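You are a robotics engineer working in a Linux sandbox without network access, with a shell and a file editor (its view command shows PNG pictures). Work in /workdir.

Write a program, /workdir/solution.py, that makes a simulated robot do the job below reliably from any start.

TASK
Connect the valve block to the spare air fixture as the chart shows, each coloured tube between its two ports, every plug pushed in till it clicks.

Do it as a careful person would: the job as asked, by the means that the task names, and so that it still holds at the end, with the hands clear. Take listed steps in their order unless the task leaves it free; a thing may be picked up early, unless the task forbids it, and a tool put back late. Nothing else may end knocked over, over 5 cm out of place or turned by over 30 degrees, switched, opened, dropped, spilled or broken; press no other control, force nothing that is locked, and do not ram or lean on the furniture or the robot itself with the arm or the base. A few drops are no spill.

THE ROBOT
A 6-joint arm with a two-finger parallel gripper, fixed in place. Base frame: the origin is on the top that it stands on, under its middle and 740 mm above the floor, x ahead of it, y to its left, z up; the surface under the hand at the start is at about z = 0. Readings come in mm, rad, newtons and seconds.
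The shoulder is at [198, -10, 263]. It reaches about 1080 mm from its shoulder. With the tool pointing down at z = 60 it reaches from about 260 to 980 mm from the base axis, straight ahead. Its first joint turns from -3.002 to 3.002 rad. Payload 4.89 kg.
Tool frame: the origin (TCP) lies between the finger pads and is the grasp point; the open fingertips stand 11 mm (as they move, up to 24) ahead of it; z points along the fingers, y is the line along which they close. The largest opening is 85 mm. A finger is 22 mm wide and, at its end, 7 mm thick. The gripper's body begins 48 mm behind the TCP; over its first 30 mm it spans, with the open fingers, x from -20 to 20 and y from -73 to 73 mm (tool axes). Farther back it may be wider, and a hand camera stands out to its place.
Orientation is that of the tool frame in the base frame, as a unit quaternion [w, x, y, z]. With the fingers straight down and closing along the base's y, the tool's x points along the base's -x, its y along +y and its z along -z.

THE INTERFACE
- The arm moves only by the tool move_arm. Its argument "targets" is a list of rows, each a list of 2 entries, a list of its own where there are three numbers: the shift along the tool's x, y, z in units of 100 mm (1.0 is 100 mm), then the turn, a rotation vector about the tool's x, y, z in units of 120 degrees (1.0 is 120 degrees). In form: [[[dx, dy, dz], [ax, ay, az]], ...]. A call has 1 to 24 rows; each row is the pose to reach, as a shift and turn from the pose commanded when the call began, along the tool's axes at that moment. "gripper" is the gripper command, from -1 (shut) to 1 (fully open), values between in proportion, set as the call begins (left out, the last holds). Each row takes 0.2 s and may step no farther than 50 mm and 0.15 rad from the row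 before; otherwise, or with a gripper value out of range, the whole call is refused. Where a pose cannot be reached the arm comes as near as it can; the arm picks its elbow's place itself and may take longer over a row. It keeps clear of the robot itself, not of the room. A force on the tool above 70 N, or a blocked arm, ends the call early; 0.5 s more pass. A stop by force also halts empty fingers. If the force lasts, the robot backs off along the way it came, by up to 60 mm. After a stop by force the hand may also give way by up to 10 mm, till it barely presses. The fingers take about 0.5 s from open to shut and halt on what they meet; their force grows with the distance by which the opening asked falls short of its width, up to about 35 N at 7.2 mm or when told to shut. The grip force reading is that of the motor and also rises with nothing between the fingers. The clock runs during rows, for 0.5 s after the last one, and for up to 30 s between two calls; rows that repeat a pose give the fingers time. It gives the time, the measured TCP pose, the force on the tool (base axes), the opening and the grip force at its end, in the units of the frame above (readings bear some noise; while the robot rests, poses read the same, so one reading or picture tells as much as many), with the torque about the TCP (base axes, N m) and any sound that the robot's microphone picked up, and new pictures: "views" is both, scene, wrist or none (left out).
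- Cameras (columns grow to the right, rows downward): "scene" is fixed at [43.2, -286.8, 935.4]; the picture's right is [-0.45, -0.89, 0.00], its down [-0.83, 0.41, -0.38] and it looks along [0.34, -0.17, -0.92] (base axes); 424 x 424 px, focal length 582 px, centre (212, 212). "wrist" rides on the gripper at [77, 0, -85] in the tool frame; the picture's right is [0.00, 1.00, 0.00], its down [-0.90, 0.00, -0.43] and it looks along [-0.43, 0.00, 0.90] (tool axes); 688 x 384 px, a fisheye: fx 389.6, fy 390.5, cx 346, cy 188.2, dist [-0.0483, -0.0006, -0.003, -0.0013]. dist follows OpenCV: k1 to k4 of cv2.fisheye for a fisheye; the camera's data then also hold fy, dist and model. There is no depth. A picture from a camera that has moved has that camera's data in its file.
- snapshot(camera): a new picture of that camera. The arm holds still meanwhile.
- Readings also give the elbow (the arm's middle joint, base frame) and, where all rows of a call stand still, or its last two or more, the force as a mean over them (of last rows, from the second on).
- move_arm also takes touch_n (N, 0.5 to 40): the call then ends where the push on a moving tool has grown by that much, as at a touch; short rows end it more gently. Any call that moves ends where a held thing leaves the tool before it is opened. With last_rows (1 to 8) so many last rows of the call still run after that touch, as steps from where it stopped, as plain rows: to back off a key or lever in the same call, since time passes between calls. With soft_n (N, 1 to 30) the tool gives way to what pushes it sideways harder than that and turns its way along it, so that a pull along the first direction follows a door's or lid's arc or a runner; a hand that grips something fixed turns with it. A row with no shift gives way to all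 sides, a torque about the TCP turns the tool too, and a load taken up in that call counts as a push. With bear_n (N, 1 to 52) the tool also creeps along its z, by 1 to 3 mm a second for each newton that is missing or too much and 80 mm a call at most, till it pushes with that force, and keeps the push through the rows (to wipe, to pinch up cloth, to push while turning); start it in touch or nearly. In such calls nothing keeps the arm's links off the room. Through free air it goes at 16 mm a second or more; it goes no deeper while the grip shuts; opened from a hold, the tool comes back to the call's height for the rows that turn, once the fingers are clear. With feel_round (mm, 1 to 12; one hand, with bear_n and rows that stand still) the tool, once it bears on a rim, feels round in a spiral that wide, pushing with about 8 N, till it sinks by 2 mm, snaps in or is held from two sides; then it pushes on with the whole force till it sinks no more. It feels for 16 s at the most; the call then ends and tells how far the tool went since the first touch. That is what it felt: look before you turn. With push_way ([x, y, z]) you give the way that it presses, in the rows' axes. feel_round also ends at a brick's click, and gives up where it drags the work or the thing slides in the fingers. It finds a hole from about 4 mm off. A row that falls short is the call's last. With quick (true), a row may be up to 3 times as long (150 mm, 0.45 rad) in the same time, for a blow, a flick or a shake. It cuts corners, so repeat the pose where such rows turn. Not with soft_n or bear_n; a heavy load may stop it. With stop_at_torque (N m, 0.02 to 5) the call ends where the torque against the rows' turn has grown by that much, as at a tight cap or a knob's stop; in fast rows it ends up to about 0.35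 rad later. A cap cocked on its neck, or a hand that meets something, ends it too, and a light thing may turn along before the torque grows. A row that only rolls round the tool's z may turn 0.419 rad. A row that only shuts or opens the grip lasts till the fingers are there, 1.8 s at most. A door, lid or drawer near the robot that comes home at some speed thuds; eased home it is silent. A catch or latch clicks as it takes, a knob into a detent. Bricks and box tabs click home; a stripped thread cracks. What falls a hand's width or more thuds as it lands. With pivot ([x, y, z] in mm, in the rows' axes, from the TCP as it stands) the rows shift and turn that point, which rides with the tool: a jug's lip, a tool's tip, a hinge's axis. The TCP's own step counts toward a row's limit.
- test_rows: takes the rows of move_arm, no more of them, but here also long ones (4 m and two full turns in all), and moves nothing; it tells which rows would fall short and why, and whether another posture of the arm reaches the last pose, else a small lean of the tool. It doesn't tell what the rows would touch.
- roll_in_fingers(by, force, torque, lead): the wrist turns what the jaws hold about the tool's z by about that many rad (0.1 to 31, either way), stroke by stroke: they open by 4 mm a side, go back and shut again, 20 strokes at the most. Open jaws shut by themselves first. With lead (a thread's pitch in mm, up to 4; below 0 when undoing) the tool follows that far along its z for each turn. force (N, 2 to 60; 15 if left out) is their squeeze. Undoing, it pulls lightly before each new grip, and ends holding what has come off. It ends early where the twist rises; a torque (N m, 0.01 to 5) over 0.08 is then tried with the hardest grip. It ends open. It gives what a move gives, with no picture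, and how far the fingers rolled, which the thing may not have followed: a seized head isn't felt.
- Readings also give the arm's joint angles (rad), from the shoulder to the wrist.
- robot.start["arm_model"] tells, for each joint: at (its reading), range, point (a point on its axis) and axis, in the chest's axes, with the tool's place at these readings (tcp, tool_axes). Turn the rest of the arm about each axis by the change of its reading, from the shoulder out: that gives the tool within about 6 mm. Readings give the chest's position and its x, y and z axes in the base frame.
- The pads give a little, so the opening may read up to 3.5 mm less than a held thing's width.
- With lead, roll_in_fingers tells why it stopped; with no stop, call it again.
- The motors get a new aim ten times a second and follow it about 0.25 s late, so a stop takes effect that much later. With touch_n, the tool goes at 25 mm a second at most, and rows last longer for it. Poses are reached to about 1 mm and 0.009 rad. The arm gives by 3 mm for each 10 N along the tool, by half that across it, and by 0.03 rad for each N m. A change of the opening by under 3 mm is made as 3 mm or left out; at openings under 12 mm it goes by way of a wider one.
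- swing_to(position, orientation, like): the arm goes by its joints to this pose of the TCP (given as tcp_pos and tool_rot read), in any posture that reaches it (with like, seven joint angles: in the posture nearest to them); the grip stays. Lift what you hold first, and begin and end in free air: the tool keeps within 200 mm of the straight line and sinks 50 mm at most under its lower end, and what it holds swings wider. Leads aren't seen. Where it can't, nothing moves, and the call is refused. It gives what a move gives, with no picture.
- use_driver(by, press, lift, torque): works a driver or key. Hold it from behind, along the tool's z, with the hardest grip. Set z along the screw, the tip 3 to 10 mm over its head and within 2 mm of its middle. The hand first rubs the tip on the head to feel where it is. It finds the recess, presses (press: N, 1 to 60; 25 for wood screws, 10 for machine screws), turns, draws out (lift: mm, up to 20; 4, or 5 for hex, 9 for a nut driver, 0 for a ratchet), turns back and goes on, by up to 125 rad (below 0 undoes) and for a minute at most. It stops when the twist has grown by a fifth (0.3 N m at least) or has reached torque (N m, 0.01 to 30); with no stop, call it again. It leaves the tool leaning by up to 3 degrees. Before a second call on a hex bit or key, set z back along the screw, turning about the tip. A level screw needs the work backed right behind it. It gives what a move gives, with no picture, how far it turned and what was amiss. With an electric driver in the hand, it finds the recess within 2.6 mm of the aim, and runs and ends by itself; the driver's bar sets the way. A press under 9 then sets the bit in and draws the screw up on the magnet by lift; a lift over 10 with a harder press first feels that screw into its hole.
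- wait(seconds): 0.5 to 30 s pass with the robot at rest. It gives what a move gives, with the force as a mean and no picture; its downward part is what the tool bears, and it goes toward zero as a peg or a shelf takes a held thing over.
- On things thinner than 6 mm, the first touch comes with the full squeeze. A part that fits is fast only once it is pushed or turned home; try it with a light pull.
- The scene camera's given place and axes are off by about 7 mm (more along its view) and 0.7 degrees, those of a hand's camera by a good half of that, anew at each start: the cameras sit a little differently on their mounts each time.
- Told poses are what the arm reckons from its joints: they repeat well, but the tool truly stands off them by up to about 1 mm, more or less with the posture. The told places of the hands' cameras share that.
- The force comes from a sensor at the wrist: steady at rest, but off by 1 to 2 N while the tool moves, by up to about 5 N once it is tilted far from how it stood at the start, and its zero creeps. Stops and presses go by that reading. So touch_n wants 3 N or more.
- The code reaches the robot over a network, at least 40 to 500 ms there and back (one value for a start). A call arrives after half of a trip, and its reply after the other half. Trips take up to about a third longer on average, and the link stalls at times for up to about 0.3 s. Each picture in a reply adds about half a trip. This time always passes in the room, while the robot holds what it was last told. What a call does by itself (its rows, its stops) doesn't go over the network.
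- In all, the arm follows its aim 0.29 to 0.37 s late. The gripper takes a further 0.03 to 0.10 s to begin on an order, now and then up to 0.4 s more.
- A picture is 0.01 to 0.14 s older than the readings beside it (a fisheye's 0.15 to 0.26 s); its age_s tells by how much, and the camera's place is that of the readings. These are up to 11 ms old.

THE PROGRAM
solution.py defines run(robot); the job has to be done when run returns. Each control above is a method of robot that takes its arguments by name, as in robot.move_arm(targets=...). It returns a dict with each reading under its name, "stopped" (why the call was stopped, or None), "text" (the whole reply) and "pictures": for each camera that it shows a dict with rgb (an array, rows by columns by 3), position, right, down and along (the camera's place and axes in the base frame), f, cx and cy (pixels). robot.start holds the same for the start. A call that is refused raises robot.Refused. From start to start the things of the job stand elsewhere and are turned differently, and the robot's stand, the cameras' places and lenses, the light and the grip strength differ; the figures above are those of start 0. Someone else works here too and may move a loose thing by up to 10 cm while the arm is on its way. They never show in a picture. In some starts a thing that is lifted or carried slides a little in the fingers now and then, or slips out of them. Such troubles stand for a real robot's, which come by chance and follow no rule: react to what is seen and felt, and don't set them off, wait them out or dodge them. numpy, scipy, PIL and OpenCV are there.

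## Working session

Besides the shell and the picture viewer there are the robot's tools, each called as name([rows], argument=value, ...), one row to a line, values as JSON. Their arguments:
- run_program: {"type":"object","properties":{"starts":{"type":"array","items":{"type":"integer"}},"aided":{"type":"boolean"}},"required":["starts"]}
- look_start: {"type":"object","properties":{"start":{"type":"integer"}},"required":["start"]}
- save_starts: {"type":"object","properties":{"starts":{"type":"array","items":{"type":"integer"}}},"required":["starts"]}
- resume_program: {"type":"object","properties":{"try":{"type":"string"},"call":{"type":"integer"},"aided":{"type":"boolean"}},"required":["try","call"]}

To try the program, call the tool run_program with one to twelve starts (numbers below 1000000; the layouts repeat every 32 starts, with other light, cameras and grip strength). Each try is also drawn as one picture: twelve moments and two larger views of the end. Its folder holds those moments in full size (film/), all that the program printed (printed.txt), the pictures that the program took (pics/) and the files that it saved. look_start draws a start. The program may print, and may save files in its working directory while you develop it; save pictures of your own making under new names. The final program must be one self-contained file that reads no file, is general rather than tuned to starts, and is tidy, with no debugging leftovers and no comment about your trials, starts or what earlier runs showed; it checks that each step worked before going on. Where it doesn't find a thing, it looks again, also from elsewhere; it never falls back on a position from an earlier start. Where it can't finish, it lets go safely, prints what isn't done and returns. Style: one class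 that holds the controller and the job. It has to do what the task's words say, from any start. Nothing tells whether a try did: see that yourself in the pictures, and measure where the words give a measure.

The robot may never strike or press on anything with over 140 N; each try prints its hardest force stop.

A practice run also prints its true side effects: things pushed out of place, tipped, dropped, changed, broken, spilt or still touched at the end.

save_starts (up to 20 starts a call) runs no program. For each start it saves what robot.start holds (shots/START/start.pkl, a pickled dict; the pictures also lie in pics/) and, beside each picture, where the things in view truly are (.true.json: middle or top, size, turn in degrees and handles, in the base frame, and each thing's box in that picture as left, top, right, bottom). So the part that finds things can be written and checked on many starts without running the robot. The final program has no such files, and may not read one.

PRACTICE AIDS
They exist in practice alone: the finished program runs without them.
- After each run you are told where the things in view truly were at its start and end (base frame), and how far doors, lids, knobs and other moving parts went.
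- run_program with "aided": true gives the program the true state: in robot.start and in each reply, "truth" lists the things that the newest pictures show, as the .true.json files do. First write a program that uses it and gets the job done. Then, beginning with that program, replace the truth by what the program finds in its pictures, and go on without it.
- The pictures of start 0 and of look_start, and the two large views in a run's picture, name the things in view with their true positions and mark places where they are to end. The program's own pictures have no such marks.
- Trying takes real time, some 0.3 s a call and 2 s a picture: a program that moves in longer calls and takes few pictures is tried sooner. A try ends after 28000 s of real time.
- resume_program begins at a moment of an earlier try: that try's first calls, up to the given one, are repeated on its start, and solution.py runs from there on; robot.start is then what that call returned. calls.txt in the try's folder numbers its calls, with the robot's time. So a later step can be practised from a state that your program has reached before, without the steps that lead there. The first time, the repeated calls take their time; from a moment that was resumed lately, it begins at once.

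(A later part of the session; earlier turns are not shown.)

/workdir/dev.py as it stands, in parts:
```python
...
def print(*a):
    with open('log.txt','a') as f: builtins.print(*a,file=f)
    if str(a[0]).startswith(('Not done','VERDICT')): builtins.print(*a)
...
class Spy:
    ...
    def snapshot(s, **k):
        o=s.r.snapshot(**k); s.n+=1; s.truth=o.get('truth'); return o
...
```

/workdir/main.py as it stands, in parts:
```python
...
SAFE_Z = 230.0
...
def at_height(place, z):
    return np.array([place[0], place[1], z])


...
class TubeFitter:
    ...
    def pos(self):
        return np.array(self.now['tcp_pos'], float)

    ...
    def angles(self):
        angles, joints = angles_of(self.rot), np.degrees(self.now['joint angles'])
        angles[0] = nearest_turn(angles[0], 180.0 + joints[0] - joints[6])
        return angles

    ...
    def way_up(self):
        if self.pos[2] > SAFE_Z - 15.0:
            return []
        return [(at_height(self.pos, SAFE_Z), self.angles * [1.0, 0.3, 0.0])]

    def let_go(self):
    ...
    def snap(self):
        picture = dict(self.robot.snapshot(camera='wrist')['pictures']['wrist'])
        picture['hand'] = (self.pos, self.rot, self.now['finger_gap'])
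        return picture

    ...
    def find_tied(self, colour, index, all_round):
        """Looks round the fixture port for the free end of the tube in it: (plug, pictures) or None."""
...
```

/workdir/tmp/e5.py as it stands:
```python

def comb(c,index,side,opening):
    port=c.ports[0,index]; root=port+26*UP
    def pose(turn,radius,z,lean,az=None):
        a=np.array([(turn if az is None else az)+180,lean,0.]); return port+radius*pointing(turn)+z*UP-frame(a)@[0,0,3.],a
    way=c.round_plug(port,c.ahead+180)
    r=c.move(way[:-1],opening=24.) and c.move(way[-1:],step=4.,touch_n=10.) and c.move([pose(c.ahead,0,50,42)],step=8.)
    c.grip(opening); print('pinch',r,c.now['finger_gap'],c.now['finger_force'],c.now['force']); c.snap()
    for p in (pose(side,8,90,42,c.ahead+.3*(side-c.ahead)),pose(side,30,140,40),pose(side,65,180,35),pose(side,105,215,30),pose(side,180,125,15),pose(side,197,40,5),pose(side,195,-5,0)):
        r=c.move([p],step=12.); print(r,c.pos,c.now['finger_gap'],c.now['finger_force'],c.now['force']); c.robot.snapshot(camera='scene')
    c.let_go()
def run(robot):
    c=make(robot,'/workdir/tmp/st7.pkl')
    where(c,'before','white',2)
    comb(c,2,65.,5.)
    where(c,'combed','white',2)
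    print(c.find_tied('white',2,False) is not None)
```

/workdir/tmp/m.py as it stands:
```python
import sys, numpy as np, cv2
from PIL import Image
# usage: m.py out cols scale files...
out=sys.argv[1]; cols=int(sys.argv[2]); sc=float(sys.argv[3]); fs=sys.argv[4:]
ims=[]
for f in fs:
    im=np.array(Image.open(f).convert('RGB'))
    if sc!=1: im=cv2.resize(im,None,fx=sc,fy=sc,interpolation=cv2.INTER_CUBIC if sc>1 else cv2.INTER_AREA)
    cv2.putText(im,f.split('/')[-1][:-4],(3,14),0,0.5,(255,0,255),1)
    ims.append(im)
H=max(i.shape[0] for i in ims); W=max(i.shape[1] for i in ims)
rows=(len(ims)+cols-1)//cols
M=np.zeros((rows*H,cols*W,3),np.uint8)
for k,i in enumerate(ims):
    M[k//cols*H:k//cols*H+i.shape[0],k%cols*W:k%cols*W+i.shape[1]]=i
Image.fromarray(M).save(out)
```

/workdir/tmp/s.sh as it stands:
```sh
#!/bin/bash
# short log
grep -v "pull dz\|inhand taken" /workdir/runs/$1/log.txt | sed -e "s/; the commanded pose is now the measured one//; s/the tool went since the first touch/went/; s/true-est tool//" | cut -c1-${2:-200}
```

```bash
cd /workdir; cut -c1-250 runs/026_start7/log.txt; ls runs/026_start7/ runs/026_start7/pics | head -50; python tmp/m.py tmp/a.png 4 0.75 $(ls runs/026_start7/pics/*scene.png | tail -7)
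```

```text
WHERE before n 4 [([391.0, -356.0, 19.0], 20, 'az 52 r 177')]
   ! call 5 t 266.1 pos [ 209.7 -349.4  252.8] F [-0.4, 1.2, 2.4] gap 24.4 ["out of reach, approached as far as the arm can: row 3 (row 3: the arm would meet the robot's body; short by 20"]
pinch False 5.2 0.1 [-0.7, 1.6, 2.3]
   ! call 8 t 269.4 pos [ 209.8 -349.3  252.7] F [-0.2, 1.2, 2.6] gap 5.2 ["out of reach, approached as far as the arm can: row 1 (row 1: the arm would meet the robot's body; short by 12"]
False [ 209.8 -349.3  252.7] 5.2 0.1 [-0.2, 1.2, 2.6]
   ! call 10 t 271.2 pos [ 209.8 -349.3  252.7] F [-0.5, 1.2, 2.1] gap 5.2 ["out of reach, approached as far as the arm can: row 1 (row 1: the arm would meet the robot's body; short by 11"]
False [ 209.8 -349.3  252.7] 5.2 0.0 [-0.5, 1.2, 2.1]
   ! call 12 t 272.9 pos [ 209.8 -349.3  252.7] F [-0.4, 1.2, 2.4] gap 5.2 ["out of reach, approached as far as the arm can: row 1 (row 1: the arm would meet the robot's body; short by 9."]
False [ 209.8 -349.3  252.7] 5.2 0.1 [-0.4, 1.2, 2.4]
   ! call 14 t 274.7 pos [ 209.8 -349.3  252.7] F [-0.5, 1.4, 2.4] gap 5.2 ["out of reach, approached as far as the arm can: row 1 (row 1: the arm would meet the robot's body; short by 8."]
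False [ 209.8 -349.3  252.7] 5.2 0.0 [-0.5, 1.4, 2.4]
   ! call 16 t 276.5 pos [ 209.7 -349.2  252.6] F [-0.3, 0.8, 2.2] gap 5.2 ["out of reach, approached as far as the arm can: row 1 (row 1: the arm would meet the robot's body; short by 9."]
False [ 209.7 -349.2  252.6] 5.2 0.0 [-0.3, 0.8, 2.2]
   ! call 18 t 278.2 pos [ 209.8 -349.2  252.6] F [-0.1, 1.2, 2.2] gap 5.2 ["out of reach, approached as far as the arm can: row 1 (row 1: the arm would meet the robot's body; short by 12"]
False [ 209.8 -349.2  252.6] 5.2 0.1 [-0.1, 1.2, 2.2]
   ! call 20 t 280.0 pos [ 209.8 -349.2  252.6] F [-0.2, 1.3, 2.4] gap 5.2 ["out of reach, approached as far as the arm can: row 1 (row 1: the arm would meet the robot's body; short by 12"]
False [ 209.8 -349.2  252.6] 5.2 0.0 [-0.2, 1.3, 2.4]
   ! call 23 t 283.4 pos [ 209.7 -349.2  252.6] F [-0.1, 1.3, 2.1] gap 21.2 ["out of reach, approached as far as the arm can: row 1 (row 1: the arm would meet the robot's body; short by 12"]
WHERE combed n 27 [([391.0, -356.0, 19.0], 20, 'az 52 r 177')]
  find 1 white 150.0 n 34 
  find 2 white 150.0 n 41 
False
runs/026_start7/:
001_find.pkl
002_find.pkl
calls.txt
film
film.png
log.txt
pics
printed.txt
solution.py
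w_004_before.png
w_027_combed.png

runs/026_start7/pics:
130_wrist.json
130_wrist.png
132_wrist.json
132_wrist.png
135_wrist.json
135_wrist.png
137_scene.json
137_scene.png
139_scene.json
139_scene.png
141_scene.json
141_scene.png
143_scene.json
143_scene.png
145_scene.json
145_scene.png
147_scene.json
147_scene.png
149_scene.json
149_scene.png
153_wrist.json
153_wrist.png
155_wrist.json
155_wrist.png
159_wrist.json
159_wrist.png
161_wrist.json
161_wrist.png
163_wrist.json
163_wrist.png
167_wrist.json
167_wrist.png
169_wrist.json
169_wrist.png
171_wrist.json
171_wrist.png
```

View /workdir/tmp/a.png

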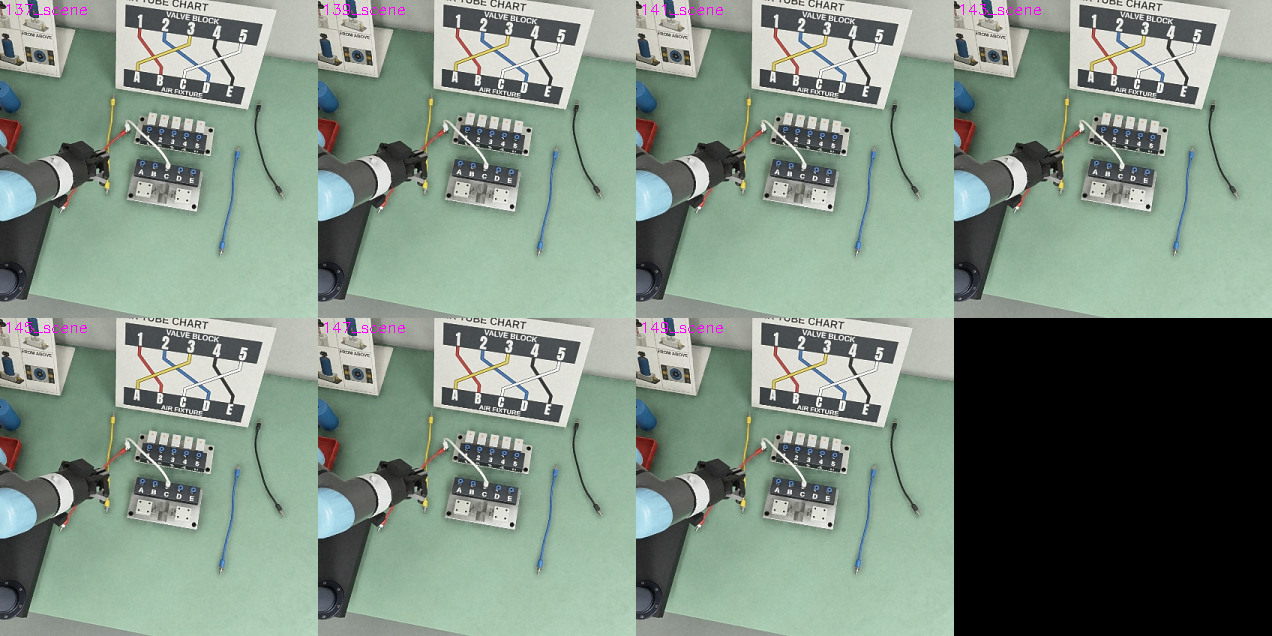

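```bash
cd /workdir; python - <<'EOF'
s=open('main.py').read()
s=s.replace("""        if self.pos[2] > SAFE_Z - 15.0:
            return []
        return [(at_height(self.pos, SAFE_Z), self.angles * [1.0, 0.3, 0.0])]
""","""        \"\"\"Clear of everything on the table, with the hand nearly upright.\"\"\"
        if self.pos[2] > SAFE_Z - 15.0 and np.abs(self.angles[1:]).max() < 20.0:
            return []
        return [(at_height(self.pos, max(self.pos[2], SAFE_Z)), self.angles * [1.0, 0.3, 0.0])]
""")
open('main.py','w').write(s)
EOF
sed -i "s/where(c,'before','white',2)/pass/; s/where(c,'combed','white',2)/where(c,'combed','white',2,False)/" tmp/e5.py
cat main.py dev.py tmp/res.py tmp/e5.py > solution.py
```

```text
(no output)
```

resume_program(try="020_start7", call=98, aided=true)

```text
start 7: the program ran to its end; ended at 328 s after 40 calls; force stops 0; side effects: none; picture: runs/027_start7/film.png
truly, at the start (base frame, mm): red air tube middle [263.0, -272.0, 6.0]; red plug middle [384.0, -348.0, 7.0], turned -133.0 degrees; red plug middle [129.0, -224.0, 6.0], turned -107.0 degrees; blue air tube middle [236.0, -685.0, 4.0]; blue plug middle [380.0, -689.0, 6.0], turned -94.0 degrees; blue plug middle [92.0, -676.0, 6.0], turned -93.0 degrees; yellow air tube middle [343.0, -306.0, 4.0]; yellow plug middle [486.0, -286.0, 6.0], turned -83.0 degrees; yellow plug middle [201.0, -333.0, 6.0], turned -81.0 degrees; black air tube middle [405.0, -759.0, 4.0]; black plug middle [545.0, -738.0, 6.0], turned -96.0 degrees; black plug middle [279.0, -823.0, 6.0], turned -52.0 degrees; white air tube middle [358.0, -204.0, 4.0]; white plug middle [501.0, -189.0, 6.0], turned -83.0 degrees; white plug middle [215.0, -222.0, 6.0],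 turned -83.0 degrees; filter bowl middle [415.0, 25.0, 47.0], turned -90.0 degrees
truly, at the end (base frame, mm): red air tube middle [263.0, -274.0, 6.0]; red plug middle [386.0, -346.0, 7.0], turned -128.0 degrees; red plug middle [129.0, -224.0, 6.0], turned -107.0 degrees; blue air tube middle [236.0, -685.0, 4.0]; blue plug middle [380.0, -689.0, 6.0], turned -94.0 degrees; blue plug middle [92.0, -676.0, 6.0], turned -93.0 degrees; yellow air tube middle [343.0, -307.0, 4.0]; yellow plug middle [485.0, -286.0, 6.0], turned -81.0 degrees; yellow plug middle [201.0, -333.0, 6.0], turned -81.0 degrees; black air tube middle [405.0, -759.0, 4.0]; black plug middle [545.0, -738.0, 6.0], turned -96.0 degrees; black plug middle [279.0, -823.0, 6.0], turned -52.0 degrees; white air tube middle [361.0, -443.0, 88.0]; white plug middle [405.0, -376.0, 13.0], turned -57.0 degrees; white plug middle [280.0, -495.0, 59.0], turned -41.0 degrees; tube chart middle [624.0, -495.0, 133.0], turned -90.0 degrees
```

```bash
cd /workdir; R=$(ls -d runs/* | tail -1); echo $R; cut -c1-250 $R/log.txt; python tmp/m.py tmp/a.png 4 0.75 $(ls $R/pics/*scene.png | tail -7) $R/w_*
```

```text
runs/027_start7
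pinch True 5.6 0.6 [-0.2, -0.2, 2.1]
True [ 282.  -487.8  145.4] 5.6 0.0 [0.2, 0.4, 1.2]
True [ 292.8 -469.6  193.7] 5.6 0.1 [-0.4, -0.9, -0.8]
True [ 307.5 -437.2  234.6] 5.6 0.1 [0.0, -1.4, -0.3]
True [ 325.3 -400.7  270.3] 5.6 0.1 [0.2, -1.1, -0.3]
True [ 356.1 -332.   180.5] 5.6 0.0 [-0.6, -0.8, 0.2]
True [ 364.2 -315.7   96. ] 5.6 0.0 [0.1, 0.3, 0.4]
True [ 363.  -318.2   49.4] 5.6 0.2 [-0.5, -0.2, 0.2]
WHERE combed n 26 [([405.0, -376.0, 13.0], 58, 'az 44 r 172')]
  find 1 white 150.0 n 33 
  find 2 white 150.0 n 40 
False
```

View /workdir/tmp/a.png

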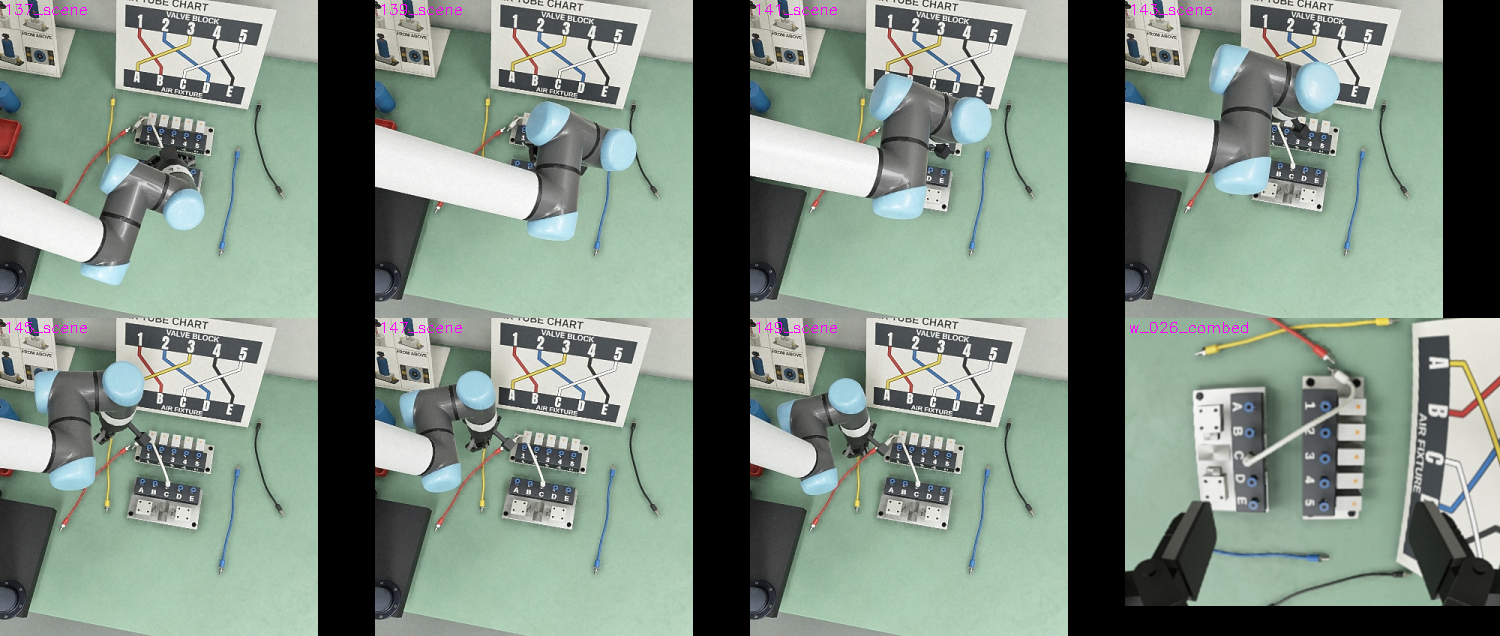

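```bash
cd /workdir; python - <<'EOF'
s=open('tmp/e5.py').read()
s=s.replace("comb(c,2,65.,5.)","comb(c,2,65.,3.)").replace("c.robot.snapshot(camera='scene')","c.snap()").replace("    print(c.find_tied('white',2,False) is not None)\n","")
open('tmp/e5.py','w').write(s)
EOF
cat main.py dev.py tmp/res.py tmp/e5.py > solution.py
```

```text
(no output)
```

resume_program(try="020_start7", call=98, aided=true)

```text
start 7: the program ran to its end; ended at 304 s after 26 calls; force stops 0; side effects: none; picture: runs/028_start7/film.png
truly, at the start (base frame, mm): red air tube middle [263.0, -272.0, 6.0]; red plug middle [384.0, -348.0, 7.0], turned -133.0 degrees; red plug middle [129.0, -224.0, 6.0], turned -107.0 degrees; blue air tube middle [236.0, -685.0, 4.0]; blue plug middle [380.0, -689.0, 6.0], turned -94.0 degrees; blue plug middle [92.0, -676.0, 6.0], turned -93.0 degrees; yellow air tube middle [343.0, -306.0, 4.0]; yellow plug middle [486.0, -286.0, 6.0], turned -83.0 degrees; yellow plug middle [201.0, -333.0, 6.0], turned -81.0 degrees; black air tube middle [405.0, -759.0, 4.0]; black plug middle [545.0, -738.0, 6.0], turned -96.0 degrees; black plug middle [279.0, -823.0, 6.0], turned -52.0 degrees; white air tube middle [358.0, -204.0, 4.0]; white plug middle [501.0, -189.0, 6.0], turned -83.0 degrees; white plug middle [215.0, -222.0, 6.0], turned -83.0 degrees; filter bowl middle [415.0, 25.0, 47.0], turned -90.0 degrees
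truly, at the end (base frame, mm): red air tube middle [263.0, -274.0, 6.0]; red plug middle [386.0, -346.0, 7.0], turned -127.0 degrees; red plug middle [129.0, -224.0, 6.0], turned -107.0 degrees; blue air tube middle [236.0, -685.0, 4.0]; blue plug middle [380.0, -689.0, 6.0], turned -94.0 degrees; blue plug middle [92.0, -676.0, 6.0], turned -93.0 degrees; yellow air tube middle [343.0, -307.0, 4.0]; yellow plug middle [485.0, -286.0, 6.0], turned -81.0 degrees; yellow plug middle [201.0, -333.0, 6.0], turned -81.0 degrees; black air tube middle [405.0, -759.0, 4.0]; black plug middle [545.0, -738.0, 6.0], turned -96.0 degrees; black plug middle [279.0, -823.0, 6.0], turned -52.0 degrees; white air tube middle [371.0, -298.0, 12.0]; white plug middle [467.0, -327.0, 7.0], turned -11.0 degrees; white plug middle [304.0, -390.0, 6.0], turned -166.0 degrees; tube chart middle [624.0, -495.0, 133.0], turned -90.0 degrees
```

```bash
cd /workdir; R=$(ls -d runs/* | tail -1); echo $R; cut -c1-250 $R/log.txt; python tmp/m.py tmp/a.png 3 0.65 $(ls $R/pics/*wrist.png | tail -9)
```

```text
runs/028_start7
pinch True 5.2 4.8 [0.0, -0.3, 2.1]
   ! call 7 t 273.5 pos [ 282.5 -487.6  145.2] F [0.2, 0.1, 0.8] gap 4.8 ['heard: pop']
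True [ 282.5 -487.6  145.2] 4.8 5.0 [0.2, 0.1, 0.8]
True [ 292.8 -469.4  194.8] 4.8 5.0 [-0.2, -1.0, -1.0]
True [ 307.3 -437.2  233.9] 4.8 4.5 [-0.3, -1.3, -0.4]
True [ 325.4 -400.   270.4] 4.8 5.3 [0.5, -1.2, -1.2]
True [ 356.5 -333.4  179.9] 4.8 4.3 [-0.6, -0.7, -0.3]
True [ 364.5 -315.2   95.1] 4.8 4.6 [0.1, 0.5, 0.4]
True [ 363.4 -317.8   50.4] 4.8 5.1 [-0.1, 0.3, 0.4]
   ! call 24 t 302.4 pos [ 363.9 -453.3  350.6] F [0.3, 0.0, -0.4] gap 84.8 ['heard: thud, thud']
WHERE combed n 26 [([467.0, -327.0, 7.0], 82, 'az 42 r 250'), ([304.0, -390.0, 6.0], 90, 'az 78 r 107')]
```

View /workdir/tmp/a.png

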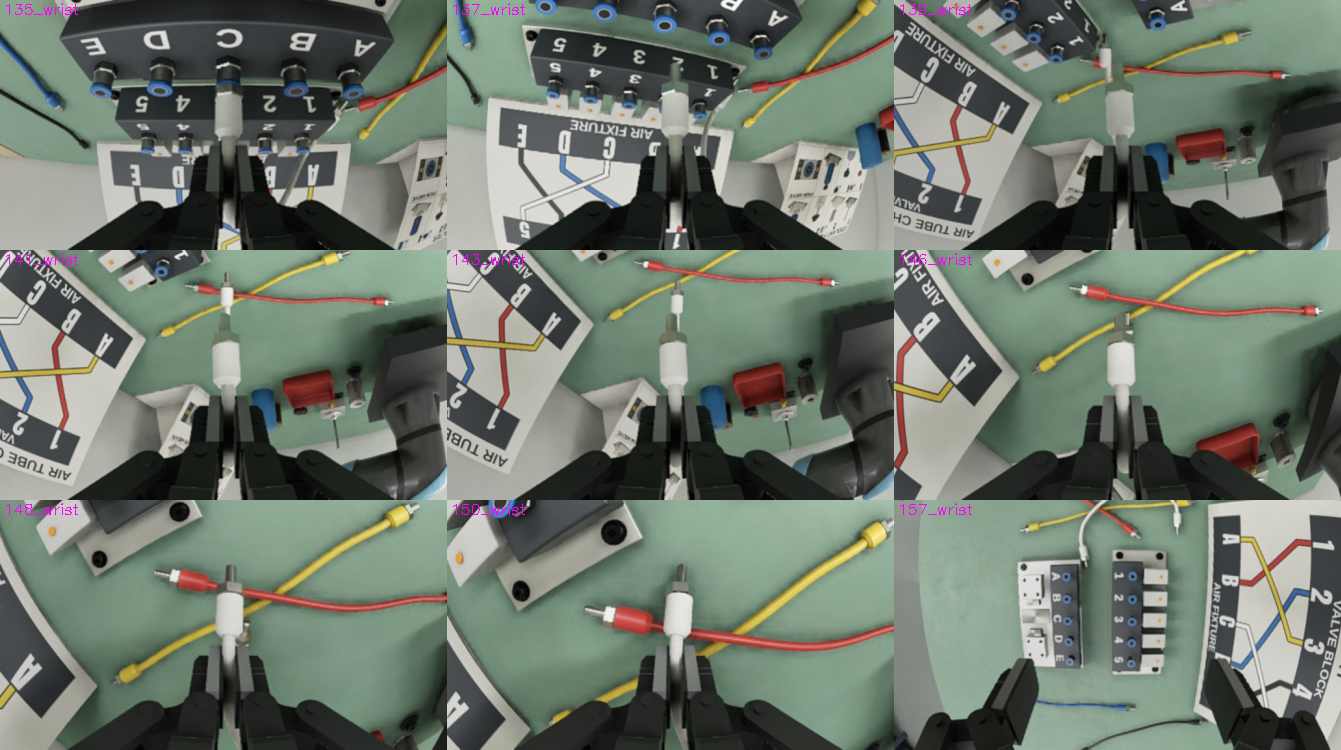

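```bash
cd /workdir; for r in 020_start0 020_start15 020_start7; do tmp/s.sh $r 170 | grep -v "find\|==" | grep -B2 -A4 "went: [^h]*$" | head -24; echo; done | head -50; grep -h "pull dz" runs/020*/log.txt | head -12
```

```text
  take True n 37 slant 45.0 kind (45.0, 0, 0.0) depth 5.3 open 24.0 clut 0.1 gap 12.1 [12.7 -0.  40.5]
    inhand over n 45  [-0.1 -0.2  0.2] tilt 1 est 0
   ! call 48 t 108.2 pos [ 267.7 -560.8   76.9] F [-0.1, 0.1, 4.4] gap 12.1 ['went: [-0.9, -1.3, -9.2]']
   ! call 49 t 110.9 pos [ 267.6 -561.    76.5] F [0.3, 4.8, 28.4] gap 12.1 []
   ! call 50 t 113.5 pos [ 267.6 -561.1   74.9] F [0.8, 6.0, 35.2] gap 12.1 ['heard: snap']
  push True n 55 az 230 tip-port [  0.1   1.3 -13.4] ang [229.6  48.3  -0.9]
  take True n 71 slant 35.0 kind (35.0, 0, 0.0) depth 10.0 open 24.0 clut 0.0 gap 13.6 [11.2 -0.  37.7]
--
  take True n 317 slant 35.0 kind (35.0, 0, 0.0) depth 10.0 open 24.0 clut 0.0 gap 13.9 [10.9  0.  38.5]
    inhand over n 322  [-1.6  0.5  2.1] tilt 1 est 0
   ! call 325 t 678.3 pos [ 402.3 -577.3   86. ] F [0.1, -1.0, 0.4] gap 13.3 ['went: [3.4, 0.2, -8.4]']
   ! call 326 t 680.9 pos [ 402.7 -577.7   85.1] F [-4.4, 3.8, 25.6] gap 13.3 []
   ! call 327 t 683.5 pos [ 402.5 -577.5   78.7] F [-6.0, 8.3, 35.1] gap 12.4 ['heard: snap']
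  push True n 334 az 15 tip-port [  2.1   0.6 -15.2] ang [14.1 36.8  0.6]
VERDICT ok

  take True n 67 slant 35.0 kind (35.0, 0, 0.0) depth 5.3 open 24.0 clut 1.0 gap 13.6 [ 8.6  0.  42.6]
    inhand over n 73  [-1.   0.5 11.3] tilt 12 est 0
   ! call 76 t 171.4 pos [ 401.4 -577.2   76.9] F [0.1, -1.0, -0.5] gap 12.0 ['went: [-1.3, -5.5, -15.2]']
   ! call 80 t 190.7 pos [ 401.8 -569.5   75.2] F [-0.8, -1.2, -0.4] gap 12.0 ['went: [0.6, -0.5, -3.3]']
   ! call 81 t 193.3 pos [ 402.1 -569.7   74.9] F [-5.8, 6.3, 25.0] gap 12.0 []
   ! call 82 t 195.9 pos [ 402.9 -570.2   71.7] F [-4.4, 7.0, 33.2] gap 12.0 []
   ! call 86 t 213.8 pos [ 412.6 -569.8   72.1] F [0.1, -0.4, 0.9] gap 12.0 ['went: [9.1, 0.2, -3.1]']
   ! call 90 t 231.3 pos [ 406.8 -571.1   71.4] F [-1.6, -1.5, 0.0] gap 12.0 ['went: [1.8, -1.9, -5.2]']
   ! call 91 t 233.9 pos [ 407.8 -571.4   70.3] F [-3.7, 7.1, 26.5] gap 12.0 []
   ! call 92 t 236.5 pos [ 407.9 -571.5   70.2] F [-4.9, 8.5, 33.9] gap 12.0 []
  push False n 93 az -15 tip-port [ 1.1  1.4 -3.9] ang [-12.9  39.6   1.6]
  LAY TIED

    pull dz 0.2 2.5 4.9 -5.2 True
    pull dz 0.1 2.5 3.6 -5.2 True
    pull dz 0.2 1.7 3.2 -6.3 True
    pull dz 0.2 0.8 2.6 -6.9 True
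    pull dz 0.2 1.1 4.1 -5.8 True
    pull dz 0.1 1.7 3.1 -5.3 True
    pull dz 0.2 1.0 1.6 -6.9 True
    pull dz 0.1 1.0 3.0 -6.3 True
    pull dz 0.1 1.0 1.3 -6.8 True
    pull dz 0.2 0.6 2.4 -6.1 True
    pull dz 1.1 2.7 35.2 -7.2 True
    pull dz 0.2 -0.4 1.1 -7.3 True
```

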